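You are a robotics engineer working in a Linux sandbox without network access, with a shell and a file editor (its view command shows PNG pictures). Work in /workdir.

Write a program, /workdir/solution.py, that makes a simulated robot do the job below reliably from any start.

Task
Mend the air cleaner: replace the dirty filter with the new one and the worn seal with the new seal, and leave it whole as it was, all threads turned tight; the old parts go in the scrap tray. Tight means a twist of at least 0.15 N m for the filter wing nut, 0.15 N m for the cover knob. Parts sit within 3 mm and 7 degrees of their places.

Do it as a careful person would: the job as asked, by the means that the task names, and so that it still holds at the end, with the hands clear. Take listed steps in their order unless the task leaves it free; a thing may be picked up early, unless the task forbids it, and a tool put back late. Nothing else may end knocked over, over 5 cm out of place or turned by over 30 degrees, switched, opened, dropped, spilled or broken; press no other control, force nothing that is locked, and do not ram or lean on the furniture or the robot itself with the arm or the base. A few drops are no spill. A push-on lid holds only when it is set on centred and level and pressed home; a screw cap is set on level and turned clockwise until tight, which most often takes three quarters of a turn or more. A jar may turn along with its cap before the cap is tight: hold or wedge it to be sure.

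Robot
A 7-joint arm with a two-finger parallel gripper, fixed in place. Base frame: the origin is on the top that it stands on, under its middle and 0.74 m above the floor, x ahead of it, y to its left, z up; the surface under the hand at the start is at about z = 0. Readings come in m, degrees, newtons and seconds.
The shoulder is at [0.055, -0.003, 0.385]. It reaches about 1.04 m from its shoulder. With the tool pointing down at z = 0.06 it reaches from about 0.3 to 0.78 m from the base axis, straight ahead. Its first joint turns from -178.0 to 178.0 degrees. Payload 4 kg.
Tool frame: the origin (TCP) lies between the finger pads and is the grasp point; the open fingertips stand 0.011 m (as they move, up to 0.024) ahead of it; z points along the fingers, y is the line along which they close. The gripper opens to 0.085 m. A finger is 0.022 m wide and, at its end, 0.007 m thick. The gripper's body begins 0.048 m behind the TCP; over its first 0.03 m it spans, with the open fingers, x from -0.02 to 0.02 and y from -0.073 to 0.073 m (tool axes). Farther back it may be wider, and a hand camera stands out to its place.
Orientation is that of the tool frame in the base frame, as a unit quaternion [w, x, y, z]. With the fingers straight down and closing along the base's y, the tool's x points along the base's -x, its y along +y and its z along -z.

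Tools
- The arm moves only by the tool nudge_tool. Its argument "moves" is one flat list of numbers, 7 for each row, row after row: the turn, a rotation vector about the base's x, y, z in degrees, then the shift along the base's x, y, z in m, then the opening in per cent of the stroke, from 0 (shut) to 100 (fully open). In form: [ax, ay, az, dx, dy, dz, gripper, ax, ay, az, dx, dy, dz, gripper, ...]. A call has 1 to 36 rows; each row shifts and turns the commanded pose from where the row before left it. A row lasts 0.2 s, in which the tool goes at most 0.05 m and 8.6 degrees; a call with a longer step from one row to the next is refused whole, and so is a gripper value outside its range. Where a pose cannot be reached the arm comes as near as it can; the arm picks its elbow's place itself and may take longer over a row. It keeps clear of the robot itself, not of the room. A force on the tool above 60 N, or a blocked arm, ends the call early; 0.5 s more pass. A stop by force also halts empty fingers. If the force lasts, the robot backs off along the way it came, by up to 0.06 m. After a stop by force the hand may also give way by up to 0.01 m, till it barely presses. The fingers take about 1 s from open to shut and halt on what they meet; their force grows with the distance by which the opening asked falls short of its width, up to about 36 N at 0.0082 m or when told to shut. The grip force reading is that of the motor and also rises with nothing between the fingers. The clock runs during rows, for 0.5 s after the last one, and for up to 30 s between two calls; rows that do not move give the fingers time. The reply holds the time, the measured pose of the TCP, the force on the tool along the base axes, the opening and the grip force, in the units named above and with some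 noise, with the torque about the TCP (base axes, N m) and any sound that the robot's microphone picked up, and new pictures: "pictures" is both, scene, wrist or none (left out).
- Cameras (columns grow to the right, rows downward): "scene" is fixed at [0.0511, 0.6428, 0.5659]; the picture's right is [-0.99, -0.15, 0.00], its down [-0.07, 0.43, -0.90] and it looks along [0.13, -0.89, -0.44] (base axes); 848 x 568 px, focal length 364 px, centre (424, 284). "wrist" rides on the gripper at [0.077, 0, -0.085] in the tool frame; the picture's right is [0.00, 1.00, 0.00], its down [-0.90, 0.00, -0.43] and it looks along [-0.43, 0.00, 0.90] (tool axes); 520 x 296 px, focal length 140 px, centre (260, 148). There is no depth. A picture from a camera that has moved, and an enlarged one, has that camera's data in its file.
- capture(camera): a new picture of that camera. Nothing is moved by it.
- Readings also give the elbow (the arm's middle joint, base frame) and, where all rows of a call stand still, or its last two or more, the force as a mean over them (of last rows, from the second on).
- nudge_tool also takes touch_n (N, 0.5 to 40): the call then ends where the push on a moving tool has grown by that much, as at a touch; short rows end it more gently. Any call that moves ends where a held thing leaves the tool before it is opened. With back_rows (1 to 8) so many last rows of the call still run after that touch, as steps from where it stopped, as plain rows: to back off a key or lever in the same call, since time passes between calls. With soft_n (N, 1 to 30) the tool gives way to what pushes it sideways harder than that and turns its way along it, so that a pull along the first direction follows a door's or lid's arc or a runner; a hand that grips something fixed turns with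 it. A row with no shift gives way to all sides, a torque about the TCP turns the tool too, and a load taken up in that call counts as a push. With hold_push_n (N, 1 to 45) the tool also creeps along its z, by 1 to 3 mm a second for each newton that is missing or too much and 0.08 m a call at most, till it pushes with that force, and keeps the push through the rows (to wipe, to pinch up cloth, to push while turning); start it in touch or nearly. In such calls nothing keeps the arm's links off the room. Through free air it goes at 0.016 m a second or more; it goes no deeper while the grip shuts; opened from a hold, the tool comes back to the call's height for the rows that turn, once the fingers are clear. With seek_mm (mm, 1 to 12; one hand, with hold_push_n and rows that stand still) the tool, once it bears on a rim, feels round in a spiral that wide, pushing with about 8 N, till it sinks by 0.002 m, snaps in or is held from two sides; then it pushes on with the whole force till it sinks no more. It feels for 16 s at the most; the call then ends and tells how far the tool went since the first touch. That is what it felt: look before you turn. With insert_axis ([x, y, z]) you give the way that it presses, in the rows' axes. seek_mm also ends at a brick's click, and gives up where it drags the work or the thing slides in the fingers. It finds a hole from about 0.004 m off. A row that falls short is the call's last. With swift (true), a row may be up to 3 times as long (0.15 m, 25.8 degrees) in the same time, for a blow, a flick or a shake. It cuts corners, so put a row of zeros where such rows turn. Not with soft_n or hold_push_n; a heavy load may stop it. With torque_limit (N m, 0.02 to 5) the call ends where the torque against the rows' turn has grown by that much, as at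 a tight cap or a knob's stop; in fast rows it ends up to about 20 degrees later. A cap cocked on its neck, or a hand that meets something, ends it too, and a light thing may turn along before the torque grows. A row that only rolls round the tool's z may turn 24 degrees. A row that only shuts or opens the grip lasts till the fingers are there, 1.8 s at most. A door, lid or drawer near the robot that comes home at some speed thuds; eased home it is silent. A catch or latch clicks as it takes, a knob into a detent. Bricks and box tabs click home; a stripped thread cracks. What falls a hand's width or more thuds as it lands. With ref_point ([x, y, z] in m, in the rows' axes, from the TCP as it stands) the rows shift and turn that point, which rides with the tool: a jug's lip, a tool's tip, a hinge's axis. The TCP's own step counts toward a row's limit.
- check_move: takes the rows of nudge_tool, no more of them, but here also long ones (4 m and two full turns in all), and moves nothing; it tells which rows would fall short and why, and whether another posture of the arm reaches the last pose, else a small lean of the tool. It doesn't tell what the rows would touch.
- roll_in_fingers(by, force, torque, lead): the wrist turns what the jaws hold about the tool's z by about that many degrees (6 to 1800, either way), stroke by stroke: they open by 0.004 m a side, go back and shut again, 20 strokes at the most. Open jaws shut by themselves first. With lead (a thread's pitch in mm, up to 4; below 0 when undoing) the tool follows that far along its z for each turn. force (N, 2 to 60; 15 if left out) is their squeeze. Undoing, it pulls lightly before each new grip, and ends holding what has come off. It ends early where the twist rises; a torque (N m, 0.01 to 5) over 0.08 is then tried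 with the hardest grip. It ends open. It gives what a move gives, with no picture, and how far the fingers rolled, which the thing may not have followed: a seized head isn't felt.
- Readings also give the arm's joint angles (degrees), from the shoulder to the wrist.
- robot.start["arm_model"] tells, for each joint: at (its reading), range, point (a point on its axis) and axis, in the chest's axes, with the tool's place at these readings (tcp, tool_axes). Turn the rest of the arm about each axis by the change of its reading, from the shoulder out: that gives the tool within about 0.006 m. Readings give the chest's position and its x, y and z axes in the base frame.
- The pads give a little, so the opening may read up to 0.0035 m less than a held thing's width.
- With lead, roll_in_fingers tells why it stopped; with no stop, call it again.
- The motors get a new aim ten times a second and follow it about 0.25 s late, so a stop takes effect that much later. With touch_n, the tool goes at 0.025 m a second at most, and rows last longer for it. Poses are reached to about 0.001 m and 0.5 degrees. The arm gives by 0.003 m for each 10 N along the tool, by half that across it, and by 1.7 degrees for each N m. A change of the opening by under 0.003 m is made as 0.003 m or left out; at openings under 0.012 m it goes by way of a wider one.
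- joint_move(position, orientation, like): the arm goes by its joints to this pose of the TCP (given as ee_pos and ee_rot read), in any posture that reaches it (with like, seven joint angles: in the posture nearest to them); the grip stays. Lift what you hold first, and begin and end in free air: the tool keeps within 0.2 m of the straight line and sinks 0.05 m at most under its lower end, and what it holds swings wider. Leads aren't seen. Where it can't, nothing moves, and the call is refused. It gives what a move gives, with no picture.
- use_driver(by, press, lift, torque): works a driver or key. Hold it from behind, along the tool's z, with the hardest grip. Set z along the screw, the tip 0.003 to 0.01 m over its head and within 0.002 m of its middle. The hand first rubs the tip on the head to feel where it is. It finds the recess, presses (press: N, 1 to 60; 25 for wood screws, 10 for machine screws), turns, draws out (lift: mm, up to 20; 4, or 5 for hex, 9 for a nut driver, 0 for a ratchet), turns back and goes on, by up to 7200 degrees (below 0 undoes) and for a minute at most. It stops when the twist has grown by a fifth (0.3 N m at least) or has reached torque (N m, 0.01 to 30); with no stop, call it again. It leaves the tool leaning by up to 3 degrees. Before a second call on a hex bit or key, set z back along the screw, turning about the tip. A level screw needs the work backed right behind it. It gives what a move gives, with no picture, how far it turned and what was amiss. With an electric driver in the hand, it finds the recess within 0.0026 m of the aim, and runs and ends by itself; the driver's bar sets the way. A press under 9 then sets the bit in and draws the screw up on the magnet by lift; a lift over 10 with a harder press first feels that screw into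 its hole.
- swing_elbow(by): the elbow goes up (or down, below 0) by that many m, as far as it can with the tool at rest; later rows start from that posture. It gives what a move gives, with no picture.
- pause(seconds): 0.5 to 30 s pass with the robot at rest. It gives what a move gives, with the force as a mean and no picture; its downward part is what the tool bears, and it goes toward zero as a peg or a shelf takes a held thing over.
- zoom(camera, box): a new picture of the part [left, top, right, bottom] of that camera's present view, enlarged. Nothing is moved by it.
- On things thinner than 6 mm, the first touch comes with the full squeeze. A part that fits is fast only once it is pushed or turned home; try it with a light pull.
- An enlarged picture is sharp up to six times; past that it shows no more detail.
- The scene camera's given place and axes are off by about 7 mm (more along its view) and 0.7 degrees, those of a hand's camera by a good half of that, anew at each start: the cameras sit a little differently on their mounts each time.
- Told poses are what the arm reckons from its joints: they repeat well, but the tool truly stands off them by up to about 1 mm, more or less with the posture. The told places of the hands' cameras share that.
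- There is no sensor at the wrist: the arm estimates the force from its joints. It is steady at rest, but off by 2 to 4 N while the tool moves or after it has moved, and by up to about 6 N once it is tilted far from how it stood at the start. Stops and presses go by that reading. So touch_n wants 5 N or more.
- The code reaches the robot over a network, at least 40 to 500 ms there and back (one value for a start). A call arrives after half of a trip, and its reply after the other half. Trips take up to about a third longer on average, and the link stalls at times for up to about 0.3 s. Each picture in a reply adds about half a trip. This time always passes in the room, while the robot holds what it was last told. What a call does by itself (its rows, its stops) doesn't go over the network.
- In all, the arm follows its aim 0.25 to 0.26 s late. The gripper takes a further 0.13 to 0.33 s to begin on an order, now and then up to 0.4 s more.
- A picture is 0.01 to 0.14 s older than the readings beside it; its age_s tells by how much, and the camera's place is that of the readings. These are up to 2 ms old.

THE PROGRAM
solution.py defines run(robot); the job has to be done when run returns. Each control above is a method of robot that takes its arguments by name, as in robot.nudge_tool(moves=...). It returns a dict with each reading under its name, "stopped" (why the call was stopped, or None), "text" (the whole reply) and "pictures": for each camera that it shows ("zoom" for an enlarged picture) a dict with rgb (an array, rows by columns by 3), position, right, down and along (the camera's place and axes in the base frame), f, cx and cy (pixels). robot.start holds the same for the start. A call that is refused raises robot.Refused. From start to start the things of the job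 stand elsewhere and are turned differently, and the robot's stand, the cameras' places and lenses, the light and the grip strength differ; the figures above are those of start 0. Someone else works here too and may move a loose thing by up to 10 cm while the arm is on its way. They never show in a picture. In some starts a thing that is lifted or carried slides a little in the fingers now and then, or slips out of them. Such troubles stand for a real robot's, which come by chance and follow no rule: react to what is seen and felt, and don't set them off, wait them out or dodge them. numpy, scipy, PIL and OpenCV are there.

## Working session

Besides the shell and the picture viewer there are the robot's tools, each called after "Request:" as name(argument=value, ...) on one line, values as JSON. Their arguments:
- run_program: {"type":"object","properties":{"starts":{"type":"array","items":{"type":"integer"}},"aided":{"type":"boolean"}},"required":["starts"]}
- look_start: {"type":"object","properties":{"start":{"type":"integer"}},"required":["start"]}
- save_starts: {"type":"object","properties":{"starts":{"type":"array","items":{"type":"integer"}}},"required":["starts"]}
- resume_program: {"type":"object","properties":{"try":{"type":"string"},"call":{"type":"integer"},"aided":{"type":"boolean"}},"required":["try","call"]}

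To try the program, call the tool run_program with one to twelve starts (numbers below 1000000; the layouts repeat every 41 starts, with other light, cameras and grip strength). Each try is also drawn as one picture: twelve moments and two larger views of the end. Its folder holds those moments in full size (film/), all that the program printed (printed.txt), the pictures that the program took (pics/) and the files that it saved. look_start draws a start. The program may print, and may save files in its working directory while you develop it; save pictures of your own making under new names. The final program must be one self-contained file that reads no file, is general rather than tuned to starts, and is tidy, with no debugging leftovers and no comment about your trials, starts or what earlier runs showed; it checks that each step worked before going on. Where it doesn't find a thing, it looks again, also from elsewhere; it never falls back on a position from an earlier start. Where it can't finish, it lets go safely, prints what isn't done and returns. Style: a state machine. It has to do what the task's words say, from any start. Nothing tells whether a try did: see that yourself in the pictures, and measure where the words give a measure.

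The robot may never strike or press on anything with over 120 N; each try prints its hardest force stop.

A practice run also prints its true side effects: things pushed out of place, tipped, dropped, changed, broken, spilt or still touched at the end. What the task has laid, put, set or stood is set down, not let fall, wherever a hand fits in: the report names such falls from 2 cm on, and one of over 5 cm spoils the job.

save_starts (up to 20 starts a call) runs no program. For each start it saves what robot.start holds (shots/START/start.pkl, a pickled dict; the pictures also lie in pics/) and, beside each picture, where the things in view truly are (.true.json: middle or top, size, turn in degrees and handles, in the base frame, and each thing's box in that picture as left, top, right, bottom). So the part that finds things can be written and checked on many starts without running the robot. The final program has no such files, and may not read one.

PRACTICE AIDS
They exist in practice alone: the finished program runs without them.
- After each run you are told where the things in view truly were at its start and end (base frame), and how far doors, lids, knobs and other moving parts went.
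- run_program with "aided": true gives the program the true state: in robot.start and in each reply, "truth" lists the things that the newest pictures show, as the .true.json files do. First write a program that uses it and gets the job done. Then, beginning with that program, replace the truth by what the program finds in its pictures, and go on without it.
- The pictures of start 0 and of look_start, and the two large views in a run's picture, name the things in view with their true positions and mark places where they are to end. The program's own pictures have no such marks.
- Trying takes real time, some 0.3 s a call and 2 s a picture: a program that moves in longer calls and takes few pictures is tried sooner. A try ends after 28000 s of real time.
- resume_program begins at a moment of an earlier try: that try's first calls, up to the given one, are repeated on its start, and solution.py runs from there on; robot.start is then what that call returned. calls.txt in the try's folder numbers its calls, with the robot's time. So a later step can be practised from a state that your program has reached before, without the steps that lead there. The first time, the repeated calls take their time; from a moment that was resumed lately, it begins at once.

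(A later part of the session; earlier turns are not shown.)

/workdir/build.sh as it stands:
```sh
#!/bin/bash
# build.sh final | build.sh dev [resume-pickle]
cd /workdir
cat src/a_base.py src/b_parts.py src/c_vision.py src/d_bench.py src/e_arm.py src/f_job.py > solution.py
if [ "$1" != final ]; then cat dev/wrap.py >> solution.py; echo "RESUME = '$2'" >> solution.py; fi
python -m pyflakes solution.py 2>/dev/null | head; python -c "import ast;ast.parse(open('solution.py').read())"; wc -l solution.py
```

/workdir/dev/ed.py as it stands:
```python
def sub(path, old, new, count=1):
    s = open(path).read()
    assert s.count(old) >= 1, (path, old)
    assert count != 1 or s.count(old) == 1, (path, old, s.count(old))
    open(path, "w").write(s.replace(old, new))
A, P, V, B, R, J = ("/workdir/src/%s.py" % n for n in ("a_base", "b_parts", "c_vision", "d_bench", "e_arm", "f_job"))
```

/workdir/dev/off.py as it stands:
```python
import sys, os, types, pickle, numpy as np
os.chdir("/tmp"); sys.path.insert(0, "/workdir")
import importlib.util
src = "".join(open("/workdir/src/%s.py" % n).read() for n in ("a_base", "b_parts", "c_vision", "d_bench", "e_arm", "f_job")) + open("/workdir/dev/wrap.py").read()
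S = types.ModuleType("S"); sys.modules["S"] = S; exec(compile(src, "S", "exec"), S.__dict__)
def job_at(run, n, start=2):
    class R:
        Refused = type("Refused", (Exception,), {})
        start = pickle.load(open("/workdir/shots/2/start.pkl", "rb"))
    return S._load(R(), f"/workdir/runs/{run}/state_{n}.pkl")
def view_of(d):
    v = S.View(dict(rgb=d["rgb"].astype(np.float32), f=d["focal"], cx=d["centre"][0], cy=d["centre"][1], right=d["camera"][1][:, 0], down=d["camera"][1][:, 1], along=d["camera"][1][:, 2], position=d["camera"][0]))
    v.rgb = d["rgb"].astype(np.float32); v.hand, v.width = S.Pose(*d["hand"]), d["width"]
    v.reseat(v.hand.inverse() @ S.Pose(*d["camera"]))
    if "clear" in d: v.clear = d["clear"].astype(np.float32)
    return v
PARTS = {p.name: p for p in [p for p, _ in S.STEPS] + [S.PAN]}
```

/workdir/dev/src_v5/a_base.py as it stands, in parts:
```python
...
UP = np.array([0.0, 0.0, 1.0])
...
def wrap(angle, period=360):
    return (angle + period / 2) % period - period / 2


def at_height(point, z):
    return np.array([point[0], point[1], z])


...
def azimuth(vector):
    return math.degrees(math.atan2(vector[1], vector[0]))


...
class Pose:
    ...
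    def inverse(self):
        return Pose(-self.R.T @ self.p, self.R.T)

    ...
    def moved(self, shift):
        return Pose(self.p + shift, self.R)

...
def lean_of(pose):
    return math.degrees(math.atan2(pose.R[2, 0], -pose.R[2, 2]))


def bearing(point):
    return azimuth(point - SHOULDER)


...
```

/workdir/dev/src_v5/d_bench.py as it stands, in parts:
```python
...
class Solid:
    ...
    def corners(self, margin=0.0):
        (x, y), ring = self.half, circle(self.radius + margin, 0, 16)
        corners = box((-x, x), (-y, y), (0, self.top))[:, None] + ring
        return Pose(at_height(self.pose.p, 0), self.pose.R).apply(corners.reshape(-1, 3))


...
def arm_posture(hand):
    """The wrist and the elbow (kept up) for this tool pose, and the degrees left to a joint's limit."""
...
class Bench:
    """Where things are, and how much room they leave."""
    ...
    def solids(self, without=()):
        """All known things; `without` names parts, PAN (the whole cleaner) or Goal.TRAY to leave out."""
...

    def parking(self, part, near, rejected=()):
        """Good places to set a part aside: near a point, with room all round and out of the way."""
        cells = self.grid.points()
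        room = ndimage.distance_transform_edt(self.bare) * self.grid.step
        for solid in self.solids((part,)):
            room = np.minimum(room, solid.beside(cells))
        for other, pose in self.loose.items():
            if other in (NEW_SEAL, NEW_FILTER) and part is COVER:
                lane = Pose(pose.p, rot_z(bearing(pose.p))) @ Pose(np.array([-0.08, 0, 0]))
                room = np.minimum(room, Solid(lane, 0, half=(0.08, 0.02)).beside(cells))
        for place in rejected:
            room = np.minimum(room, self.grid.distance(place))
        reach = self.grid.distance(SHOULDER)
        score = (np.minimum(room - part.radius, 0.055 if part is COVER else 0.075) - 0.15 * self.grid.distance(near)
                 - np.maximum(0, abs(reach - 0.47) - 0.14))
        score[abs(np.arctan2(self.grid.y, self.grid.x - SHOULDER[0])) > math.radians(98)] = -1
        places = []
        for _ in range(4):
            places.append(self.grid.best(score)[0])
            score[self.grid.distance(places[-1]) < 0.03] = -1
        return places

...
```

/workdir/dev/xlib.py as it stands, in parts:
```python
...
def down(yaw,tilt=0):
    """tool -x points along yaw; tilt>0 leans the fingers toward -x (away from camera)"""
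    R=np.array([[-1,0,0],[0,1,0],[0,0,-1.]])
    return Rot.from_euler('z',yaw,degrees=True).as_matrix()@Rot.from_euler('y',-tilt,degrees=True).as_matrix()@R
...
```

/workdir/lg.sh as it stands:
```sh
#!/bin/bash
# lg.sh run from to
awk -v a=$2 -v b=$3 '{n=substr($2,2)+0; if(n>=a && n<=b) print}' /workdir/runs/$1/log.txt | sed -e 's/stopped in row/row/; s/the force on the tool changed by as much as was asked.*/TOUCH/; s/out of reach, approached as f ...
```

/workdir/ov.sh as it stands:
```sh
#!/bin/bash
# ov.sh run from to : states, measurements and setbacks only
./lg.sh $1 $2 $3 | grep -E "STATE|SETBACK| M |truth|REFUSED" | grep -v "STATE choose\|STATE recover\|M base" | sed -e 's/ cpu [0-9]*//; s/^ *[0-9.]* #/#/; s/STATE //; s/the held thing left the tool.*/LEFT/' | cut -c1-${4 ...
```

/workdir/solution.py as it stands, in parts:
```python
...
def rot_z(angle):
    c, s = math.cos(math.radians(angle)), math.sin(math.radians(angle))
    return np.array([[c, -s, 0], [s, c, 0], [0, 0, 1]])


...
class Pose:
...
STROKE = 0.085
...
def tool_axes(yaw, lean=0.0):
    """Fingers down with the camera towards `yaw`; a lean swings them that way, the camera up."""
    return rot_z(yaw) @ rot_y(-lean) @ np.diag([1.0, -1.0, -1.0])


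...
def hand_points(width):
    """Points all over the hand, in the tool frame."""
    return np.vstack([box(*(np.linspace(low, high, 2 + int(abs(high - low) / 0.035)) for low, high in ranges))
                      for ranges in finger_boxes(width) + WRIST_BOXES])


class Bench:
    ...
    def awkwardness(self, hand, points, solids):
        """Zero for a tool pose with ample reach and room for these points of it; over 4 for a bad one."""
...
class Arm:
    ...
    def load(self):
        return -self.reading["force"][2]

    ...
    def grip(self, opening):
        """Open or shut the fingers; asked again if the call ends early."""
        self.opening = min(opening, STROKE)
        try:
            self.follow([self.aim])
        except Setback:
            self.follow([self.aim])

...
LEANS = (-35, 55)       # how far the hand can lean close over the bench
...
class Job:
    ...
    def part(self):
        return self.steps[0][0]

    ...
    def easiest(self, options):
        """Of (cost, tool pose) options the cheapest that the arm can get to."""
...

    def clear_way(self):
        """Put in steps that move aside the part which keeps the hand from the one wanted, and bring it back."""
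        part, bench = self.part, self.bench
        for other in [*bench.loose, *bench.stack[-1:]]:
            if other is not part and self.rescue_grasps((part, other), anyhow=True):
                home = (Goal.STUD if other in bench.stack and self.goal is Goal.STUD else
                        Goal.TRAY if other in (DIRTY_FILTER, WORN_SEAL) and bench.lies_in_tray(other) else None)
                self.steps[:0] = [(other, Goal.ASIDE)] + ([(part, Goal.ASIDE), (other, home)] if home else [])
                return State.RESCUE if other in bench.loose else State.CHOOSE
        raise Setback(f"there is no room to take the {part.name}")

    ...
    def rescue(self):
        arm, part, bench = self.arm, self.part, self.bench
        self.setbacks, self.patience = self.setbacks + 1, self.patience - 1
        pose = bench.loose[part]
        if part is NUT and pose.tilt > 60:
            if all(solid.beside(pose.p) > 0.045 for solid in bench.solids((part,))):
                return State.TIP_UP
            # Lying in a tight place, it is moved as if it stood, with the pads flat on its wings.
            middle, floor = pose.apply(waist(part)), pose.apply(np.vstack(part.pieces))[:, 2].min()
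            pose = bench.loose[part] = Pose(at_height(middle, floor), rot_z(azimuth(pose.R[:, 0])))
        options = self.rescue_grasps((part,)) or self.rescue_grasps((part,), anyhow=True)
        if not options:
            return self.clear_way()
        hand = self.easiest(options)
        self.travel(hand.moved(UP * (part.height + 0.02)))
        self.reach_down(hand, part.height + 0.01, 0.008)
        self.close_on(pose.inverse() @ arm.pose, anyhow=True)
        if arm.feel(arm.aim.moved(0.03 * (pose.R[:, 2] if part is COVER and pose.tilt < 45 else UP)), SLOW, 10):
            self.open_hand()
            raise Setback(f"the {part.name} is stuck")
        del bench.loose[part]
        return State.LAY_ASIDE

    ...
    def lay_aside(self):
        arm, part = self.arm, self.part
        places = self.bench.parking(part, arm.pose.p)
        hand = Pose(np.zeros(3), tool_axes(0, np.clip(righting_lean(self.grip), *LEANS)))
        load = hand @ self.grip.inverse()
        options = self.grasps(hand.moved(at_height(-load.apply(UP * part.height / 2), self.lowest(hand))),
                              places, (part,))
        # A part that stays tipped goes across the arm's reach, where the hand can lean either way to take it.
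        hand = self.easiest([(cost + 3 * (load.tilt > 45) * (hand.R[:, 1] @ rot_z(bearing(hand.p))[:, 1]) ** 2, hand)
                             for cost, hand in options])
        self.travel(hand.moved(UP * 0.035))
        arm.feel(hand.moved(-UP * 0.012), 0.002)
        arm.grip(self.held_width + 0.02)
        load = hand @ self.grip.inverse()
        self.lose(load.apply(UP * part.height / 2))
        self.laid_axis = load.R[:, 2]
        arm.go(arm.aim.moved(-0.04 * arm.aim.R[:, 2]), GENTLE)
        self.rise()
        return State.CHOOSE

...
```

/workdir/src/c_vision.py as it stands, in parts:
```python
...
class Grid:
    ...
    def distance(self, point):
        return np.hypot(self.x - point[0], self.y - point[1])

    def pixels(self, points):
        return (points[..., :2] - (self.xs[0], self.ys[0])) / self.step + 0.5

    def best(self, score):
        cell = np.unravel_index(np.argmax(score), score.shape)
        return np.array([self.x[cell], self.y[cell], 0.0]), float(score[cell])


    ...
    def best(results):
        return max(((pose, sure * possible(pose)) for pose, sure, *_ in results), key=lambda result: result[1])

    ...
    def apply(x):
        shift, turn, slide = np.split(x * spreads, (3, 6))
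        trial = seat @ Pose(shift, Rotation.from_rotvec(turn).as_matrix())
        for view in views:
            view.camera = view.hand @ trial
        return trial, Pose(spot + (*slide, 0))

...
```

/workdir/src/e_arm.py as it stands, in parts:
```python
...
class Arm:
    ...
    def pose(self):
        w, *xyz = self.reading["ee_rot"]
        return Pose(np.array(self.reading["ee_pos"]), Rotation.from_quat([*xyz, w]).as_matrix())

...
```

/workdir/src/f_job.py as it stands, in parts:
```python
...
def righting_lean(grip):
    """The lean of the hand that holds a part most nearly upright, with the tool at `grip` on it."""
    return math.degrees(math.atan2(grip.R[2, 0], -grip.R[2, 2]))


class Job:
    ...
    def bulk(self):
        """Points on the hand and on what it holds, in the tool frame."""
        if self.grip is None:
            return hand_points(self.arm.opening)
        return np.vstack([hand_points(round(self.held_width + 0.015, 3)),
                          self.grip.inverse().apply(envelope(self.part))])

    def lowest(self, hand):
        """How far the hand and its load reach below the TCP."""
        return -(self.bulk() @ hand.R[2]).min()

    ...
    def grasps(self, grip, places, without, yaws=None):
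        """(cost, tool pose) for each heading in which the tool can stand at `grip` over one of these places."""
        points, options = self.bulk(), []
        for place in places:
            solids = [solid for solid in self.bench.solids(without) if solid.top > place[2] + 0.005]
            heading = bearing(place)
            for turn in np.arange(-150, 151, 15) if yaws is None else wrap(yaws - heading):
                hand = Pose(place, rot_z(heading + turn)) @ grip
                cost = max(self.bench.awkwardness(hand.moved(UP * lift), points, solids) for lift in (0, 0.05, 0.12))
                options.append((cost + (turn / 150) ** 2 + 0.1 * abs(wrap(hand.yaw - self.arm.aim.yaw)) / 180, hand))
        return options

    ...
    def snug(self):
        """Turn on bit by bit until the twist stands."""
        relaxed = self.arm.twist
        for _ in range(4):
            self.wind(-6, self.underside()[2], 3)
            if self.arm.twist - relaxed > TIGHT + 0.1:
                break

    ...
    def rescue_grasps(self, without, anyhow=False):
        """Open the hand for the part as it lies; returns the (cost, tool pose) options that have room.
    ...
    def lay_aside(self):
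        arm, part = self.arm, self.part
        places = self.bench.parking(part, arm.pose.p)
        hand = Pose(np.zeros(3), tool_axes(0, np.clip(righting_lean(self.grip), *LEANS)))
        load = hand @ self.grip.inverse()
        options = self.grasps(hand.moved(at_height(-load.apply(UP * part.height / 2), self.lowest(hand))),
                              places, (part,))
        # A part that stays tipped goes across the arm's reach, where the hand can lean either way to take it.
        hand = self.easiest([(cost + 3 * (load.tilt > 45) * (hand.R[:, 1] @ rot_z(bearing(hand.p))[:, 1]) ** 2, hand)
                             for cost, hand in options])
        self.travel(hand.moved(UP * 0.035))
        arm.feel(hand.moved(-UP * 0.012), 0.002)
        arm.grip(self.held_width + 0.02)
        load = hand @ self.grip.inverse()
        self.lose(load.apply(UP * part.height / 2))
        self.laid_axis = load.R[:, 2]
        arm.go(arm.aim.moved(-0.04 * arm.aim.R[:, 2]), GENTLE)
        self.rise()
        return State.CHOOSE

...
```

```bash
cd /workdir; ./ov.sh 055_start224 0 1200 130 | head -20;  ./lg.sh 055_start224 1146 1166 | grep " n " | cut -c1-130; ./build.sh dev /workdir/runs/054_start234/state_308.pkl; echo "PATIENCE = 10; UNTIL = 3" >> solution.py
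```

```text
#1136 find cover
#1140 M cover [462.6 -325.6 30.0] d[-1.0 -2.9] yaw 1 sure 0.14 TRUE [-5.6 -8.4 17.0] tilt 27
#1140 M fallen cover mid [459.7 -324.2 81.8] tilt 149 sure 0.53 levels [30.0] TRUE [-2.7 -9.8 14.2] tilt 27
#1143 M fallen cover mid [458.3 -334.1 94.8] tilt 28 sure 0.85 levels [30.0 88.0 105.0] TRUE [-1.3 0.1 1.2] tilt 27
#1146 M fallen cover mid [458.2 -333.2 94.8] tilt 28 sure 0.65 levels [30.0 88.0 105.0] TRUE [-1.2 -0.8 1.2] tilt 27
#1146 rescue cover
#1157 lay_aside cover
#1168 find cover
#1172 M spot cover [323.7 -486.3] 2.00 [342.3 -523.4] 0.44 [286.6 -467.7] 0.40 TRUE [0.32, -0.488, 0.049]
#1176 M fallen cover mid [321.1 -489.0 49.0] tilt 0 sure 0.99 levels [0.0] TRUE [-1.1 1.0 0.0] tilt 0
#1176 look_ahead cover
#1180 pick_up cover
#1185 M cover [321.0 -489.1 0.0] d[-0.2 -0.2] yaw -0 sure 0.97 TRUE [-1.0 1.1 0.0] tilt 0
#1190 M held cover d[0.1 -0.2 0.0] pitch -0.0 sure 0.93 TRUE [-0.9 0.0 0.4] tilt 0
#1190 fit cover
#1195 M held cover d[0.0 0.1 -0.3] pitch 0.0 sure 0.88 TRUE [-0.9 -0.2 -0.0] tilt 0
2064.1 #1147 n 1 [410.1 -208.6 247.8] yaw -69.8 lean 29.8 F [-2.0, 0.2, 0.4] T 0.17 w 62.4 ff 0 j 28 45 20 -96 
2065.6 #1149 n 3 [410.1 -208.7 248.6] yaw -69.8 lean 29.7 F [-1.6, -0.2, 0.8] T 0.25 w 62.4 ff 0 j 28 45 20 -95 
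2067.8 #1150 n 7 [457.6 -354.4 259.5] yaw -90.5 lean -0.1 F [0.3, 0.0, -1.8] T 0.03 w 62.4 ff 0 j 1 -1 61 -47 
2069.0 #1151 n 3 [457.6 -354.2 259.9] yaw -90.5 lean 0.1 F [0.3, 0.3, -1.6] T 0.02 w 62.4 ff 0 j 1 -1 61 -47 
2070.2 #1152 n 3 [457.5 -354.2 249.5] yaw -90.5 lean 0.1 F [1.7, 0.0, -1.7] T 0.17 w 62.4 ff 0 j 1 -1 60 -47 
2071.5 #1153 n 3 [457.8 -354.4 249.6] yaw -90.5 lean 0.1 F [1.7, 0.0, -1.5] T 0.16 w 62.4 ff 0 j 1 -1 60 -47 
2076.8 #1154 n 24 {'tn': 6} [458.5 -354.3 149.6] yaw -90.5 lean 0.1 F [2.2, -0.1, -0.1] T 0.07 w 62.4 ff 0 j 2 -2 46 -47 row 23: T
2078.4 #1155 n 6 {'tn': 6} [459.1 -355.1 149.2] yaw -90.0 lean 0.2 F [1.9, 0.6, -0.4] T 0.09 w 62.4 ff 0 j 2 -2 46 -46 row 5: TOUC
2080.6 #1156 n 1 [459.2 -355.9 152.9] yaw -90.2 lean 0.3 F [1.3, -0.7, 5.0] T 0.0 w 38.9 ff 24 j 2 -2 46 -46 
2083.7 #1157 n 12 {'tn': 10} [458.7 -368.3 175.8] yaw -90.1 lean 0.2 F [0.3, 1.2, -2.3] T -0.01 w 38.9 ff 24 j 2 -2 51 -45 
2086.2 #1159 n 7 [458.3 -368.7 271.1] yaw -90.1 lean -0.1 F [0.5, 0.3, -2.2] T -0.12 w 38.9 ff 24 j 3 -2 64 -45 
2090.5 #1160 n 18 [316.2 -483.1 160.7] yaw -62.0 lean 27.8 F [-1.8, 0.4, -0.8] T 0.0 w 38.9 ff 24 j 0 6 -1 -6 
2091.7 #1161 n 3 [316.9 -483.1 157.1] yaw -62.0 lean 27.9 F [-1.2, 1.3, -0.3] T 0.15 w 38.9 ff 24 j 0 6 -1 -6 
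2093.3 #1162 n 4 [316.8 -482.8 141.9] yaw -62.0 lean 27.9 F [-1.0, 1.4, -0.5] T 0.16 w 38.9 ff 24 j 0 6 -4 -6 
2094.6 #1163 n 3 [316.8 -483.0 142.2] yaw -62.0 lean 27.9 F [-1.0, 1.4, -0.4] T 0.16 w 38.9 ff 24 j 0 6 -4 -6 
2099.6 #1164 n 26 {'tn': 6} [317.7 -483.5 109.7] yaw -62.1 lean 28.1 F [-0.4, 0.6, -0.9] T 0.07 w 38.9 ff 24 j 1 6 -9 -6 row 22: T
2101.1 #1165 n 10 {'tn': 6} [317.4 -483.1 109.8] yaw -62.1 lean 28.1 F [-0.6, 1.8, 0.3] T 0.16 w 38.9 ff 24 j 1 6 -9 -6 row 4: TOU
2102.5 #1166 n 1 [317.3 -483.0 109.7] yaw -62.1 lean 28.1 F [-1.0, 1.9, -0.1] T 0.17 w 59.2 ff 0 j 1 6 -9 -6 
2172 solution.py
```

Request:
resume_program(try="054_start234", call=308, aided=true)

```text
start 234: the program ran to its end; ended at 753 s after 104 calls; force stops 0; side effects: none; picture: runs/056_start234/film.png
truly, at the start (base frame, m): air cleaner base middle [0.661, 0.048, 0.069], turned 158.0 degrees; new seal middle [0.518, -0.124, 0.005], turned -124.0 degrees; new filter middle [0.402, -0.193, 0.024], turned 46.0 degrees; air cleaner cover middle [0.661, 0.048, 0.079], turned 158.0 degrees; cover knob middle [0.661, 0.048, 0.139], turned 158.0 degrees; scrap tray top [0.86, -0.17, 0.004], turned 180.0 degrees; air cleaner leaflet middle [0.56, -0.457, 0.133], turned -178.0 degrees
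truly, at the end (base frame, m): air cleaner base middle [0.659, 0.049, 0.069], turned 158.0 degrees; new filter middle [0.66, 0.049, 0.064], turned 80.0 degrees; air cleaner cover middle [0.47, 0.091, 0.049], turned 165.0 degrees; filter wing nut middle [0.421, -0.05, 0.009], turned 149.0 degrees; cover knob middle [0.641, -0.11, 0.012], turned -173.0 degrees; dirty filter middle [0.815, -0.153, 0.028], turned 141.0 degrees; worn seal middle [0.911, -0.172, 0.009], turned 157.0 degrees
The air cleaner is mended.
```

```bash
cd /workdir; ./ov.sh 056_start234 0 360 130 | head -16; ./build.sh dev /workdir/runs/054_start232/state_416.pkl; echo "PATIENCE = 10; UNTIL = 3" >> solution.py
```

```text
#308 find new seal
#312 M new seal [655.6 49.1 30.0] d[-3.4 0.0] yaw 5 sure 0.00 TRUE [2.4 -1.1 90.0] tilt 64
#312 M new seal [656.8 47.9 45.0] d[-2.1 -1.1] yaw -17 sure 0.00 TRUE [1.2 0.1 75.0] tilt 64
#312 M fallen new seal mid [655.6 49.1 35.0] tilt 0 sure 0.00 levels [30.0 45.0] TRUE [2.4 -1.1 90.0] tilt 64
#314 M fallen new seal mid [658.2 48.0 122.9] tilt 64 sure 0.91 levels [30.0 50.0 100.0] TRUE [-0.2 -0.0 2.1] tilt 64
#314 rescue new seal
#325 lay_aside new seal
#334 find new seal
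#339 M spot new seal [533.0 -152.8] 0.99 [340.4 -382.7] 0.16 [610.6 -354.0] 0.04 TRUE [0.534, -0.152, 0.005]
#343 M fallen new seal mid [534.9 -151.8 5.0] tilt 0 sure 0.71 levels [0.0] TRUE [-0.9 -0.2 0.0] tilt 0
#343 look_ahead new seal
#347 pick_up new seal
#352 M new seal [533.9 -152.5 0.0] d[-1.0 -0.8] yaw 6 sure 0.74 TRUE [0.1 0.5 0.0] tilt 0
#358 M held new seal d[-0.3 0.3 -0.0] pitch 0.0 sure 0.75 TRUE [-1.0 -0.8 0.7] tilt 0
#358 fit new seal
2172 solution.py
```

Request:
resume_program(try="054_start232", call=416, aided=true)

```text
start 232: the program ran to its end; ended at 1662 s after 317 calls; force stops 0; side effects: none; picture: runs/057_start232/film.png
truly, at the start (base frame, m): air cleaner base middle [0.529, -0.28, 0.069], turned -68.0 degrees; new seal middle [0.632, -0.565, 0.005], turned 131.0 degrees; new filter middle [0.633, -0.453, 0.024], turned 38.0 degrees; air cleaner cover middle [0.529, -0.28, 0.079], turned -68.0 degrees; cover knob middle [0.529, -0.28, 0.139], turned -68.0 degrees; scrap tray top [0.396, -0.085, 0.004], turned -45.0 degrees; air cleaner leaflet middle [0.673, -0.089, 0.133], turned -47.0 degrees; scrap tray middle [0.396, -0.085, 0.015], turned -45.0 degrees
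truly, at the end (base frame, m): air cleaner base middle [0.528, -0.279, 0.069], turned -68.0 degrees; new seal middle [0.528, -0.278, 0.049], turned -136.0 degrees; new filter middle [0.263, -0.344, 0.029], turned -58.0 degrees; air cleaner cover middle [0.4, -0.45, 0.049], turned -75.0 degrees; filter wing nut middle [0.31, -0.239, 0.009], turned -67.0 degrees; cover knob middle [0.38, -0.329, 0.012], turned -29.0 degrees; dirty filter middle [0.432, -0.106, 0.028], turned -67.0 degrees; worn seal middle [0.377, -0.066, 0.009], turned -124.0 degrees; scrap tray top [0.396, -0.085, 0.004], turned -45.0 degrees; scrap tray middle [0.396, -0.085, 0.015], turned -45.0 degrees
Not done: the new filter is not fitted.
Stopped by: None
```

```bash
cd /workdir; ./lg.sh 057_start232 416 760 | grep -E "STATE (rescue|lay_aside)|M fallen| P |SETBACK|check " | cut -c1-150 | head -90
```

```text
 942.1 #417 P [253.3 -314.4 320.0] rel 0 lean 0 cost 0.00
 948.9 #422 P [286.1 -303.4 198.0] rel -35 lean 0 cost 0.04
 954.2 #425 M fallen new filter mid [288.2 -369.7 29.0] tilt 90 sure 0.78 levels [0.0] TRUE [-1.2 0.7 0.0] tilt 90
 954.2 #426 P [340.6 -268.6 198.0] rel -75 lean 30 cost 0.16
 963.5 #430 M fallen new filter mid [288.2 -369.7 29.0] tilt 90 sure 0.83 levels [0.0] TRUE [-1.2 0.7 0.0] tilt 90
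 963.5 #430 STATE rescue new filter cpu 3
 966.8 #432 P [293.0 -348.6 36.6] rel -47 lean 45 cost 0.78
 988.0 #439 STATE lay_aside new filter cpu 3
 988.0 #440 P [224.1 -290.7 50.8] rel 44 lean -35 cost 0.15
1023.5 #453 P [186.2 -232.6 320.0] rel 0 lean 0 cost 0.00
1030.7 #458 P [216.6 -223.3 198.0] rel -37 lean 0 cost 0.16
1036.3 #461 M fallen new filter mid [217.2 -288.6 24.0] tilt 180 sure 0.93 levels [0.0] TRUE [-1.2 0.6 0.0] tilt 180
1036.3 #461 STATE rescue new filter cpu 5
1039.5 #463 P [219.8 -288.7 49.1] rel 60 lean -20 cost 0.50
1060.6 #470 STATE lay_aside new filter cpu 6
1060.6 #471 P [217.4 -254.2 43.1] rel -79 lean 55 cost 0.43
1101.4 #486 P [167.7 -211.7 320.0] rel 0 lean 0 cost 0.00
1109.2 #490 P [231.1 -209.3 198.0] rel -72 lean 0 cost 0.33
1115.3 #493 M fallen new filter mid [196.6 -267.2 29.0] tilt 90 sure 0.75 levels [0.0] TRUE [-0.6 0.2 0.0] tilt 90
1115.3 #494 P [297.2 -213.7 198.0] rel -111 lean 30 cost 0.36
1124.5 #498 M fallen new filter mid [196.4 -272.2 24.0] tilt 0 sure 0.00 levels [0.0] TRUE [-0.4 5.2 5.0] tilt 90
1124.5 #499 P [275.3 -224.9 198.0] rel -107 lean 15 cost 0.36
1131.4 #502 M fallen new filter mid [197.2 -267.5 29.0] tilt 90 sure 0.70 levels [0.0] TRUE [-1.2 0.5 0.0] tilt 90
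1131.4 #502 STATE rescue new filter cpu 10
1134.8 #504 P [187.9 -275.9 36.6] rel -70 lean 45 cost 6.79
1154.1 #511 STATE lay_aside new filter cpu 10
1154.1 #512 P [270.9 -355.5 42.5] rel -89 lean 55 cost 0.37
1177.6 #522 P [243.0 -294.6 320.0] rel 0 lean 0 cost 0.00
1185.4 #526 P [275.5 -279.8 198.0] rel -35 lean 0 cost 0.04
1190.8 #529 M fallen new filter mid [278.0 -345.7 29.0] tilt 90 sure 0.81 levels [0.0] TRUE [-1.0 0.7 0.0] tilt 90
1190.8 #529 STATE rescue new filter cpu 12
1194.0 #531 P [265.7 -353.1 37.1] rel 90 lean -20 cost 6.54
1214.1 #537 STATE lay_aside new filter cpu 12
1214.1 #538 P [259.6 -346.1 45.9] rel 92 lean -35 cost 0.36
1237.2 #548 P [233.5 -284.3 320.0] rel 0 lean 0 cost 0.00
1247.2 #554 P [266.0 -269.8 198.0] rel -35 lean 0 cost 0.04
1254.0 #558 M fallen new filter mid [269.9 -336.1 29.0] tilt 90 sure 0.78 levels [0.0] TRUE [-0.9 1.1 0.0] tilt 90
1254.0 #559 P [321.8 -234.6 198.0] rel -76 lean 30 cost 0.16
1261.1 #562 M fallen new filter mid [270.4 -336.2 29.0] tilt 90 sure 0.53 levels [0.0] TRUE [-1.4 1.2 0.0] tilt 90
1261.1 #562 STATE rescue new filter cpu 14
1264.4 #564 P [257.7 -343.8 37.1] rel 93 lean -20 cost 6.58
1287.1 #570 STATE lay_aside new filter cpu 15
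1287.1 #571 P [259.9 -346.0 45.9] rel 92 lean -35 cost 0.36
1310.2 #581 P [233.5 -284.3 320.0] rel 0 lean 0 cost 0.00
1318.5 #586 P [266.3 -273.4 198.0] rel -35 lean 0 cost 0.04
1323.9 #589 M fallen new filter mid [271.1 -338.6 29.0] tilt 90 sure 0.75 levels [0.0] TRUE [-1.1 0.6 0.0] tilt 90
1323.9 #590 P [323.1 -237.3 198.0] rel -76 lean 30 cost 0.16
1329.3 #592 M fallen new filter mid [271.0 -338.8 29.0] tilt 90 sure 0.64 levels [0.0] TRUE [-1.0 0.8 0.0] tilt 90
1329.3 #592 STATE rescue new filter cpu 17
1332.4 #594 P [259.2 -346.7 37.1] rel 94 lean -20 cost 6.59
1359.2 #602 STATE lay_aside new filter cpu 17
1359.2 #603 P [259.8 -346.0 45.2] rel 92 lean -35 cost 0.36
1382.6 #612 P [233.5 -284.3 320.0] rel 0 lean 0 cost 0.00
1389.3 #616 P [266.3 -273.4 198.0] rel -35 lean 0 cost 0.04
1396.2 #620 M fallen new filter mid [269.0 -338.0 29.0] tilt 90 sure 0.80 levels [0.0] TRUE [-0.0 1.0 0.0] tilt 90
1396.2 #620 STATE rescue new filter cpu 18
1399.3 #622 P [257.2 -346.1 37.1] rel 95 lean -20 cost 6.58
1421.1 #629 STATE lay_aside new filter cpu 18
1421.1 #630 P [259.8 -346.4 45.4] rel 92 lean -35 cost 0.36
1445.7 #640 P [233.5 -284.3 320.0] rel 0 lean 0 cost 0.00
1452.4 #644 P [260.4 -276.9 198.0] rel -35 lean 0 cost 0.04
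1458.0 #647 M fallen new filter mid [263.2 -344.3 29.0] tilt 90 sure 0.70 levels [0.0] TRUE [-0.2 1.3 -1.0] tilt 90
1458.0 #648 P [317.6 -244.2 198.0] rel -76 lean 30 cost 0.16
1466.7 #652 M fallen new filter mid [263.9 -343.8 29.0] tilt 90 sure 0.73 levels [0.0] TRUE [-0.9 0.8 -1.0] tilt 90
1466.7 #652 STATE rescue new filter cpu 21
1469.8 #654 P [251.8 -351.5 37.1] rel 94 lean -20 cost 6.59
1494.0 #661 STATE lay_aside new filter cpu 21
1494.0 #662 P [259.9 -346.4 45.6] rel 92 lean -35 cost 0.36
1519.1 #672 P [233.5 -284.3 320.0] rel 0 lean 0 cost 0.00
1525.8 #676 P [260.4 -276.9 198.0] rel -35 lean 0 cost 0.04
1531.5 #679 M fallen new filter mid [264.0 -343.9 29.0] tilt 90 sure 0.76 levels [0.0] TRUE [-1.0 0.9 0.0] tilt 90
1531.5 #680 P [318.2 -243.7 198.0] rel -76 lean 30 cost 0.16
1536.8 #682 M fallen new filter mid [263.8 -344.0 29.0] tilt 90 sure 0.80 levels [0.0] TRUE [-0.8 1.0 0.0] tilt 90
1536.8 #682 STATE rescue new filter cpu 23
1539.8 #684 P [251.6 -351.6 37.1] rel 93 lean -20 cost 6.59
1564.6 #691 STATE lay_aside new filter cpu 23
1564.6 #692 P [260.4 -345.7 45.5] rel 92 lean -35 cost 0.36
1587.7 #701 P [233.5 -284.3 320.0] rel 0 lean 0 cost 0.00
1596.0 #706 P [260.4 -276.9 198.0] rel -35 lean 0 cost 0.04
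1601.6 #709 M fallen new filter mid [262.6 -344.3 29.0] tilt 90 sure 0.56 levels [0.0] TRUE [-0.6 0.3 -1.0] tilt 90
1601.6 #710 P [317.1 -244.2 198.0] rel -76 lean 30 cost 0.16
1606.9 #712 M fallen new filter mid [262.4 -344.5 29.0] tilt 90 sure 0.73 levels [0.0] TRUE [-0.4 0.5 -1.0] tilt 90
1606.9 #712 STATE rescue new filter cpu 26
1609.9 #714 P [250.2 -352.1 37.1] rel 93 lean -20 cost 6.59
1634.0 #721 STATE lay_aside new filter cpu 26
1634.0 #722 P [260.0 -346.6 45.0] rel 92 lean -35 cost 0.36
```

```bash
cd /workdir/dev; cat > t_r.py <<'E'
from off import *
for n in (502, 529):
    job=job_at("057_start232", n); part=job.part; pose=job.bench.loose[part]
    job.arm.grip=lambda o: setattr(job.arm,"opening",min(o,0.085))
    print(n, pose.p, "top", S.azimuth(pose.R[:,2]), "bearing", S.bearing(pose.p), {p.name:q.p.round(3) for p,q in job.bench.loose.items()})
    S.Bench.BLOCKED=100
    old=S.Bench.BLOCKED
    opts=[]
    g=job.grasps
    def grasps(*a,**k):
        r=g(*a,**k); opts.extend(r); return r
    job.grasps=grasps
    job.rescue_grasps((part,))
    for c,h in opts:
        pts=job.bulk(); w,e,m=S.arm_posture(h)
        sol=job.bench.solids((part,))
        d=[s.distance(h.apply(pts)).min() for s in sol]; k=int(np.argmin(d))
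        print("  yaw %4.0f lean %3.0f cost %6.2f wanted %4.0f margin %3.0f known %.3f %s"%(h.yaw,S.lean_of(h),c,S.righting_lean(pose.inverse()@h),m,d[k],sol[k].pose.p.round(2)))
E
python t_r.py
```

```text
502 [ 0.2135 -0.2501  0.029 ] top -134.81148347710433 bearing -58.45921412110989 {'knob': array([ 0.38, -0.33,  0.  ]), 'cover': array([ 0.401, -0.45 ,  0.   ]), 'wing nut': array([ 0.31, -0.24,  0.  ]), 'dirty filter': array([ 0.414, -0.13 ,  0.004]), 'worn seal': array([ 0.378, -0.066,  0.004]), 'new filter': array([ 0.214, -0.25 ,  0.029])}
  yaw -135 lean -35 cost   8.22 wanted   55 margin  22 known 0.086 [ 0.31 -0.24  0.01]
  yaw   45 lean -35 cost   0.86 wanted -125 margin  12 known 0.041 [ 0.31 -0.24  0.01]
  yaw -135 lean -20 cost   8.22 wanted   70 margin  22 known 0.086 [ 0.31 -0.24  0.01]
  yaw   45 lean -20 cost   1.29 wanted -110 margin   9 known 0.069 [ 0.31 -0.24  0.01]
  yaw -135 lean   0 cost   6.90 wanted   90 margin  12 known 0.086 [ 0.31 -0.24  0.01]
  yaw   45 lean   0 cost   1.14 wanted  -90 margin  12 known 0.086 [ 0.31 -0.24  0.01]
  yaw -135 lean  15 cost   3.22 wanted  105 margin   9 known 0.082 [ 0.31 -0.24  0.01]
  yaw   45 lean  15 cost   6.87 wanted  -75 margin  19 known 0.086 [ 0.31 -0.24  0.01]
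  yaw -135 lean  30 cost   0.64 wanted  120 margin  10 known 0.072 [ 0.31 -0.24  0.01]
  yaw   45 lean  30 cost   8.64 wanted  -60 margin  24 known 0.086 [ 0.31 -0.24  0.01]
  yaw -135 lean  45 cost   0.23 wanted  135 margin  16 known 0.048 [ 0.31 -0.24  0.01]
  yaw   45 lean  45 cost   8.64 wanted  -45 margin  18 known 0.087 [ 0.31 -0.24  0.01]
  yaw -135 lean  55 cost   0.22 wanted  145 margin  22 known 0.032 [ 0.31 -0.24  0.01]
  yaw   45 lean  55 cost   8.64 wanted  -35 margin  15 known 0.086 [ 0.31 -0.24  0.01]
529 [ 0.2987 -0.3335  0.029 ] top -149.31983611095495 bearing -54.407865746629305 {'knob': array([ 0.38, -0.33,  0.  ]), 'cover': array([ 0.401, -0.45 ,  0.   ]), 'wing nut': array([ 0.31, -0.24,  0.  ]), 'dirty filter': array([ 0.414, -0.13 ,  0.004]), 'worn seal': array([ 0.378, -0.066,  0.004]), 'new filter': array([ 0.299, -0.333,  0.029])}
  yaw -149 lean -35 cost   8.39 wanted   55 margin  28 known 0.063 [ 0.4  -0.45  0.05]
  yaw   31 lean -35 cost   0.43 wanted -125 margin  40 known 0.029 [ 0.38 -0.33  0.01]
  yaw -149 lean -20 cost   8.39 wanted   70 margin  35 known 0.055 [ 0.4  -0.45  0.05]
  yaw   31 lean -20 cost   0.43 wanted -110 margin  34 known 0.036 [ 0.4  -0.45  0.05]
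  yaw -149 lean   0 cost   6.88 wanted   90 margin  31 known 0.044 [ 0.4  -0.45  0.05]
  yaw   31 lean   0 cost   0.95 wanted  -90 margin  31 known 0.044 [ 0.4  -0.45  0.05]
  yaw -149 lean  15 cost   2.95 wanted  105 margin  33 known 0.037 [ 0.4  -0.45  0.05]
  yaw   31 lean  15 cost   7.57 wanted  -75 margin  33 known 0.053 [ 0.4  -0.45  0.05]
  yaw -149 lean  30 cost   0.44 wanted  120 margin  38 known 0.032 [ 0.4  -0.45  0.05]
  yaw   31 lean  30 cost   8.43 wanted  -60 margin  31 known 0.060 [ 0.4  -0.45  0.05]
  yaw -149 lean  45 cost   0.39 wanted  135 margin  45 known 0.030 [ 0.4  -0.45  0.05]
  yaw   31 lean  45 cost   8.43 wanted  -45 margin  23 known 0.066 [ 0.4  -0.45  0.05]
  yaw -149 lean  55 cost   0.48 wanted  145 margin  52 known 0.017 [ 0.38 -0.33  0.01]
  yaw   31 lean  55 cost   8.43 wanted  -35 margin  20 known 0.067 [ 0.4  -0.45  0.05]
```

```bash
cd /workdir; cat > dev/p15.py <<'E'
from ed import *
sub(J, """        # A part that stays tipped goes across the arm's reach, where the hand can lean either way to take it.
        hand = self.easiest([(cost + 3 * (load.tilt > 45) * (hand.R[:, 1] @ rot_z(bearing(hand.p))[:, 1]) ** 2, hand)
                             for cost, hand in options])
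""", """        hand = self.easiest([(cost + (self.retaking(hand) if load.tilt > 45 else 0), hand) for cost, hand in options])
""")
sub(J, """    def clear_way(self):
""", """    def retaking(self, hand):
        \"\"\"How awkward it is to take the part from the side of its top, once this tool pose has laid it down.\"\"\"
        top = azimuth((hand @ self.grip.inverse()).R[:, 2])
        points, solids = hand_points(STROKE), self.bench.solids((self.part,))
        return min(10, *(self.bench.awkwardness(Pose(hand.p, axes), points, solids)
                         for axes in (tool_axes(top, LEANS[0]), tool_axes(top + 180, 45))))

    def clear_way(self):
""")
sub(J, """        self.setbacks, self.patience = self.setbacks + 1, self.patience - 1
        pose = bench.loose[part]
""", """        self.setbacks, self.patience = self.setbacks + 1, self.patience - 1
        pose, self.trouble = bench.loose[part], f"the {part.name} does not stand free and upright"
""")
E
cd dev; python p15.py; cd ..; ./build.sh dev /workdir/runs/054_start232/state_416.pkl; echo "PATIENCE = 10; UNTIL = 3" >> solution.py
```

```text
2177 solution.py
```

Request:
resume_program(try="054_start232", call=416, aided=true)

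```text
start 232: the program ran to its end; ended at 1689 s after 338 calls; force stops 0; side effects: none; picture: runs/058_start232/film.png
truly, at the start (base frame, m): air cleaner base middle [0.529, -0.28, 0.069], turned -68.0 degrees; new seal middle [0.632, -0.565, 0.005], turned 131.0 degrees; new filter middle [0.633, -0.453, 0.024], turned 38.0 degrees; air cleaner cover middle [0.529, -0.28, 0.079], turned -68.0 degrees; cover knob middle [0.529, -0.28, 0.139], turned -68.0 degrees; scrap tray top [0.396, -0.085, 0.004], turned -45.0 degrees; air cleaner leaflet middle [0.673, -0.089, 0.133], turned -47.0 degrees; scrap tray middle [0.396, -0.085, 0.015], turned -45.0 degrees
truly, at the end (base frame, m): air cleaner base middle [0.528, -0.279, 0.069], turned -68.0 degrees; new seal middle [0.528, -0.278, 0.049], turned -136.0 degrees; new filter middle [0.267, -0.345, 0.028], turned -28.0 degrees; air cleaner cover middle [0.4, -0.45, 0.049], turned -75.0 degrees; filter wing nut middle [0.31, -0.239, 0.009], turned -67.0 degrees; cover knob middle [0.38, -0.329, 0.012], turned -29.0 degrees; dirty filter middle [0.432, -0.106, 0.028], turned -67.0 degrees; worn seal middle [0.377, -0.066, 0.009], turned -124.0 degrees; scrap tray top [0.396, -0.085, 0.004], turned -45.0 degrees; scrap tray middle [0.396, -0.085, 0.015], turned -45.0 degrees
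Not done: the new filter is not fitted.
Stopped by: the new filter does not stand free and upright
```

```bash
cd /workdir; ./lg.sh 058_start232 416 800 | grep -E -A3 "STATE (rescue|lay_aside)" | grep -E "STATE| P |SETBACK|check " | cut -c1-150 | head -44; ./ov.sh 058_start232 416 800 | grep "M fallen" | head -12
```

```text
 966.5 #429 STATE rescue new filter cpu 3
 969.9 #431 P [285.3 -382.4 37.4] rel -43 lean 30 cost 6.61
 989.0 #437 STATE lay_aside new filter cpu 3
 989.0 #438 P [276.4 -367.9 49.8] rel -59 lean 55 cost 8.17
1045.4 #463 STATE rescue new filter cpu 6
1048.6 #465 P [269.7 -374.0 36.6] rel -56 lean 45 cost 6.71
1068.8 #472 STATE lay_aside new filter cpu 6
1068.8 #473 P [265.3 -349.5 42.4] rel -59 lean 55 cost 8.16
1118.8 #495 STATE rescue new filter cpu 9
1122.1 #497 P [262.8 -351.9 37.4] rel -55 lean 30 cost 6.50
1142.2 #504 STATE lay_aside new filter cpu 9
1142.2 #505 P [266.5 -347.6 49.2] rel -59 lean 55 cost 8.16
1191.5 #527 STATE rescue new filter cpu 12
1194.6 #529 P [257.3 -364.7 36.6] rel -57 lean 45 cost 6.72
1219.0 #538 STATE lay_aside new filter cpu 12
1219.0 #539 P [264.8 -349.8 42.4] rel -59 lean 55 cost 8.16
1273.9 #566 STATE rescue new filter cpu 16
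1277.1 #568 P [263.3 -353.2 37.4] rel -58 lean 30 cost 6.52
1295.7 #575 STATE lay_aside new filter cpu 16
1295.7 #576 P [266.1 -347.8 49.2] rel -59 lean 55 cost 8.16
1353.4 #603 STATE rescue new filter cpu 19
1356.3 #605 P [257.9 -363.9 36.6] rel -57 lean 45 cost 6.72
1377.6 #612 STATE lay_aside new filter cpu 19
1377.6 #613 P [265.2 -349.7 41.9] rel -59 lean 55 cost 8.16
1418.1 #633 STATE rescue new filter cpu 22
1421.1 #635 P [260.6 -356.7 37.4] rel -57 lean 30 cost 6.64
1442.8 #643 STATE lay_aside new filter cpu 22
1442.8 #644 P [265.9 -347.9 49.8] rel -59 lean 55 cost 8.16
1493.6 #667 STATE rescue new filter cpu 24
1496.8 #669 P [257.5 -364.2 36.6] rel -57 lean 45 cost 6.72
1519.8 #677 STATE lay_aside new filter cpu 25
1519.8 #678 P [265.0 -349.3 42.8] rel -59 lean 55 cost 8.16
1567.9 #701 STATE rescue new filter cpu 27
1570.9 #703 P [263.2 -352.7 37.4] rel -58 lean 30 cost 6.51
1589.5 #709 STATE lay_aside new filter cpu 28
1589.5 #710 P [266.3 -347.7 49.1] rel -59 lean 55 cost 8.16
1641.4 #734 STATE rescue new filter cpu 30
1644.4 #736 P [256.7 -365.5 36.6] rel -57 lean 45 cost 6.74
1667.6 #744 STATE lay_aside new filter cpu 30
1667.6 #745 P [265.7 -349.8 42.4] rel -59 lean 55 cost 8.16
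#425 M fallen new filter mid [288.3 -369.6 29.0] tilt 90 sure 0.70 levels [0.0] TRUE [-1.3 0.6 0.0] tilt 90
#429 M fallen new filter mid [288.7 -369.8 29.0] tilt 90 sure 0.61 levels [0.0] TRUE [-1.7 0.8 0.0] tilt 90
#459 M fallen new filter mid [275.2 -363.0 29.0] tilt 90 sure 0.76 levels [0.0] TRUE [-0.2 -0.0 0.0] tilt 90
#463 M fallen new filter mid [276.9 -365.5 24.0] tilt 0 sure 0.00 levels [0.0] TRUE [-1.9 2.5 5.0] tilt 90
#490 M fallen new filter mid [267.9 -339.4 29.0] tilt 90 sure 0.67 levels [0.0] TRUE [0.1 -0.6 0.0] tilt 90
#495 M fallen new filter mid [268.4 -340.0 29.0] tilt 90 sure 0.68 levels [0.0] TRUE [-0.4 0.0 0.0] tilt 90
#523 M fallen new filter mid [263.3 -353.8 29.0] tilt 90 sure 0.76 levels [0.0] TRUE [-0.3 0.8 0.0] tilt 90
#527 M fallen new filter mid [265.0 -355.8 24.0] tilt 0 sure 0.00 levels [0.0] TRUE [-2.0 2.8 5.0] tilt 90
#558 M fallen new filter mid [269.6 -341.7 29.0] tilt 90 sure 0.58 levels [0.0] TRUE [-0.6 0.7 -1.0] tilt 90
#562 M fallen new filter mid [266.7 -344.7 24.0] tilt 0 sure 0.00 levels [0.0] TRUE [2.3 3.7 4.0] tilt 90
#566 M fallen new filter mid [269.6 -341.6 29.0] tilt 90 sure 0.75 levels [0.0] TRUE [-0.6 0.6 -1.0] tilt 90
#598 M fallen new filter mid [263.8 -353.0 29.0] tilt 90 sure 0.79 levels [0.0] TRUE [-0.8 1.0 0.0] tilt 90
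```

```bash
cd /workdir/dev; cat > t_m.py <<'E'
from off import *
import cv2
job=job_at(sys.argv[1], int(sys.argv[2])); b=job.bench
h=(b.room<0).sum(0)
im=np.dstack([b.bare*120, b.bare*60, np.clip(h*9,0,255)]).astype(np.uint8)
im=cv2.resize(im,None,fx=4,fy=4,interpolation=cv2.INTER_NEAREST)
for s in b.solids():
    c=cv2.convexHull((b.grid.pixels(s.corners())*4).astype(np.int32)); cv2.polylines(im,[c],True,(0,255,0),1)
cv2.imwrite("/workdir/view/a.png",im[::-1])
E
python t_m.py 058_start232 463; cd ..; ls runs/054_start232/pics | head -12; python - <<'E'
import cv2,glob
a=cv2.imread('/workdir/view/a.png'); f=sorted(glob.glob('/workdir/runs/054_start232/pics/*scene*.png'))[0]; b=cv2.imread(f)
import numpy as np
b=cv2.copyMakeBorder(b,0,a.shape[0]-b.shape[0],0,0,cv2.BORDER_CONSTANT)
cv2.imwrite('/workdir/view/a.jpg',np.hstack([a,b]))
E
```

```text
000_scene.json
000_scene.png
000_wrist.json
000_wrist.png
005_wrist.json
005_wrist.png
006_scene.json
006_scene.png
008_wrist.json
008_wrist.png
012_wrist.json
012_wrist.png
```

View /workdir/view/a.jpg

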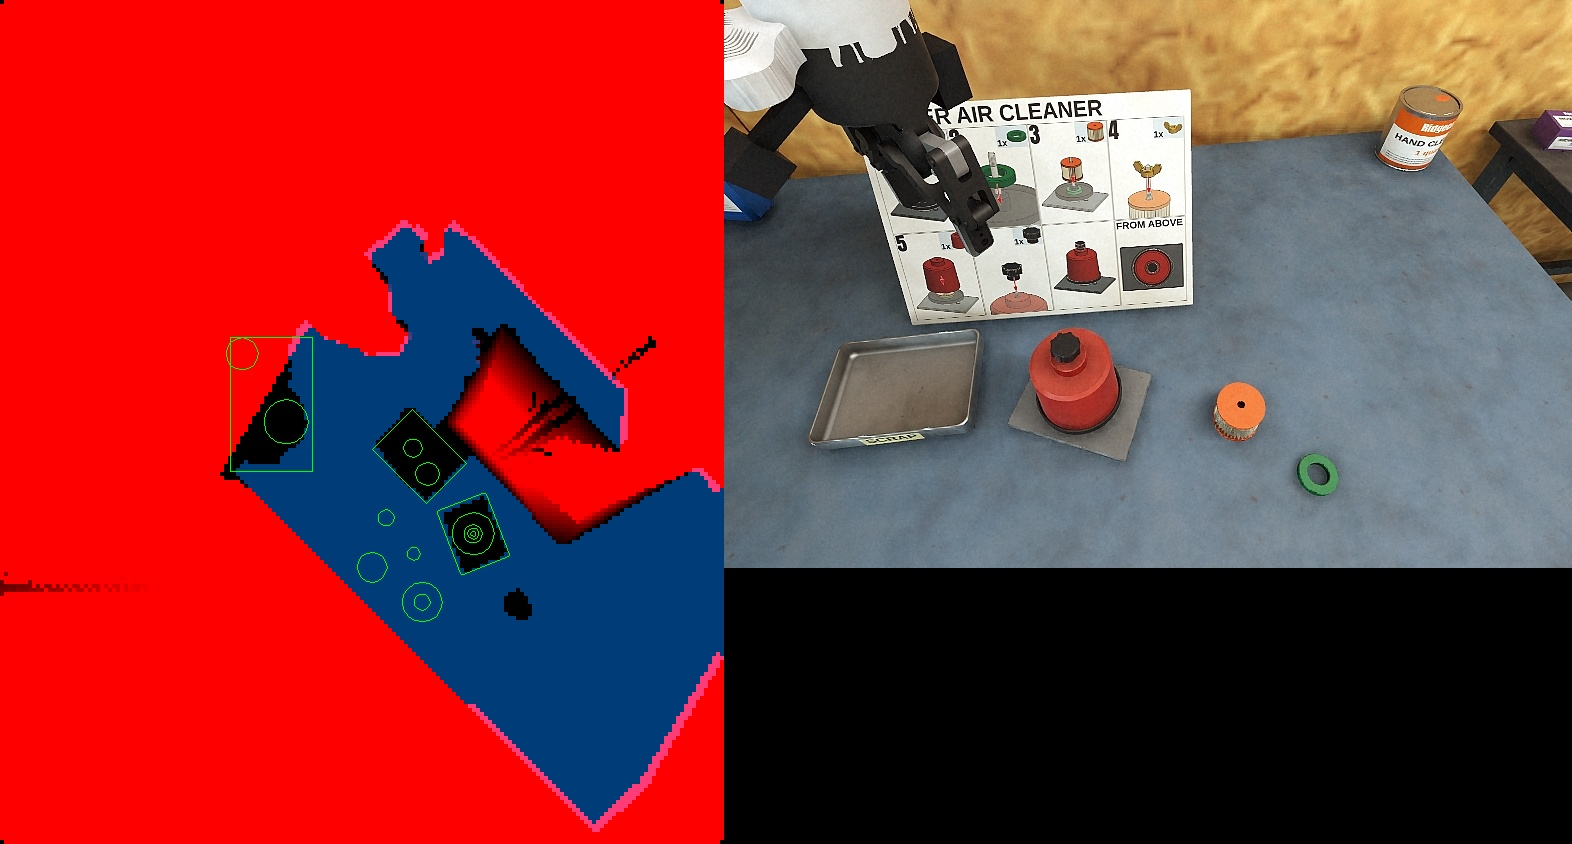

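```bash
cd /workdir; cat > dev/p16.py <<'E'
from ed import *
sub(B, "    def parking(self, part, near, rejected=()):", "    def parking(self, part, near, rejected=(), count=4, spacing=0.03):")
sub(B, """        for _ in range(4):
            places.append(self.grid.best(score)[0])
            score[self.grid.distance(places[-1]) < 0.03] = -1
""", """        while not places or (len(places) < count and (score[room > part.radius + 0.03] > -0.2).any()):
            places.append(self.grid.best(score)[0])
            score[(self.grid.distance(places[-1]) < spacing) | (room <= part.radius + 0.03)] = -1
""")
sub(J, """        places = self.bench.parking(part, arm.pose.p)
        hand = Pose(""", """        hand = Pose(""")
sub(J, """        options = self.grasps(hand.moved(at_height(-load.apply(UP * part.height / 2), self.lowest(hand))),
                              places, (part,))
        hand = self.easiest([(cost + (self.retaking(hand) if load.tilt > 45 else 0), hand) for cost, hand in options])
""", """        tipped = load.tilt > 45
        options = self.grasps(hand.moved(at_height(-load.apply(UP * part.height / 2), self.lowest(hand))),
                              self.bench.parking(part, arm.pose.p, (), *((10, 0.07) if tipped else ())), (part,))
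        hand = self.easiest([(cost + (self.retaking(hand) if tipped else 0), hand) for cost, hand in options])
""")
E
cd dev; python p16.py; cat > t_r.py <<'E'
from off import *
import time
job=job_at("058_start232", 463); part=job.part; pose=job.bench.loose.pop(part)
hand=S.Pose(np.array([0.2697,-0.374,0.0366]),S.tool_axes(S.bearing(np.array([0.2697,-0.374,0]))-56,45))
job.grip=pose.inverse()@hand; job.held_width=0.057
hand = S.Pose(np.zeros(3), S.tool_axes(0, np.clip(S.righting_lean(job.grip), *S.LEANS)))
load = hand @ job.grip.inverse(); t=time.time()
for pl in job.bench.parking(part, pose.p, (), 10, 0.07):
    o=job.grasps(hand.moved(S.at_height(-load.apply(S.UP * part.height / 2), job.lowest(hand))),[pl],(part,))
    c,r,h=min(((c,job.retaking(h),h) for c,h in o),key=lambda x:x[0]+x[1])
    print(pl.round(2),"%.2f %.2f rel %.0f"%(c,r,S.wrap(h.yaw-S.bearing(pl))))
print(time.time()-t)
E
python t_r.py
```

```text
[ 0.27 -0.34  0.  ] 0.16 8.00 rel -60
[ 0.22 -0.29  0.  ] 0.25 8.00 rel -60
[0.41 0.12 0.  ] 2.90 0.45 rel -135
[ 0.18 -0.23  0.  ] 0.26 8.00 rel -75
[0.45 0.18 0.  ] 0.70 0.51 rel 45
[0.45 0.3  0.  ] 8.21 0.60 rel -60
[ 0.51 -0.44  0.  ] 3.38 10.00 rel -90
[0.51 0.34 0.  ] 1.55 6.06 rel 105
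[ 0.28 -0.16  0.  ] 0.37 2.29 rel -75
[0.39 0.34 0.  ] 8.40 0.45 rel -90
1.6974897384643555
```

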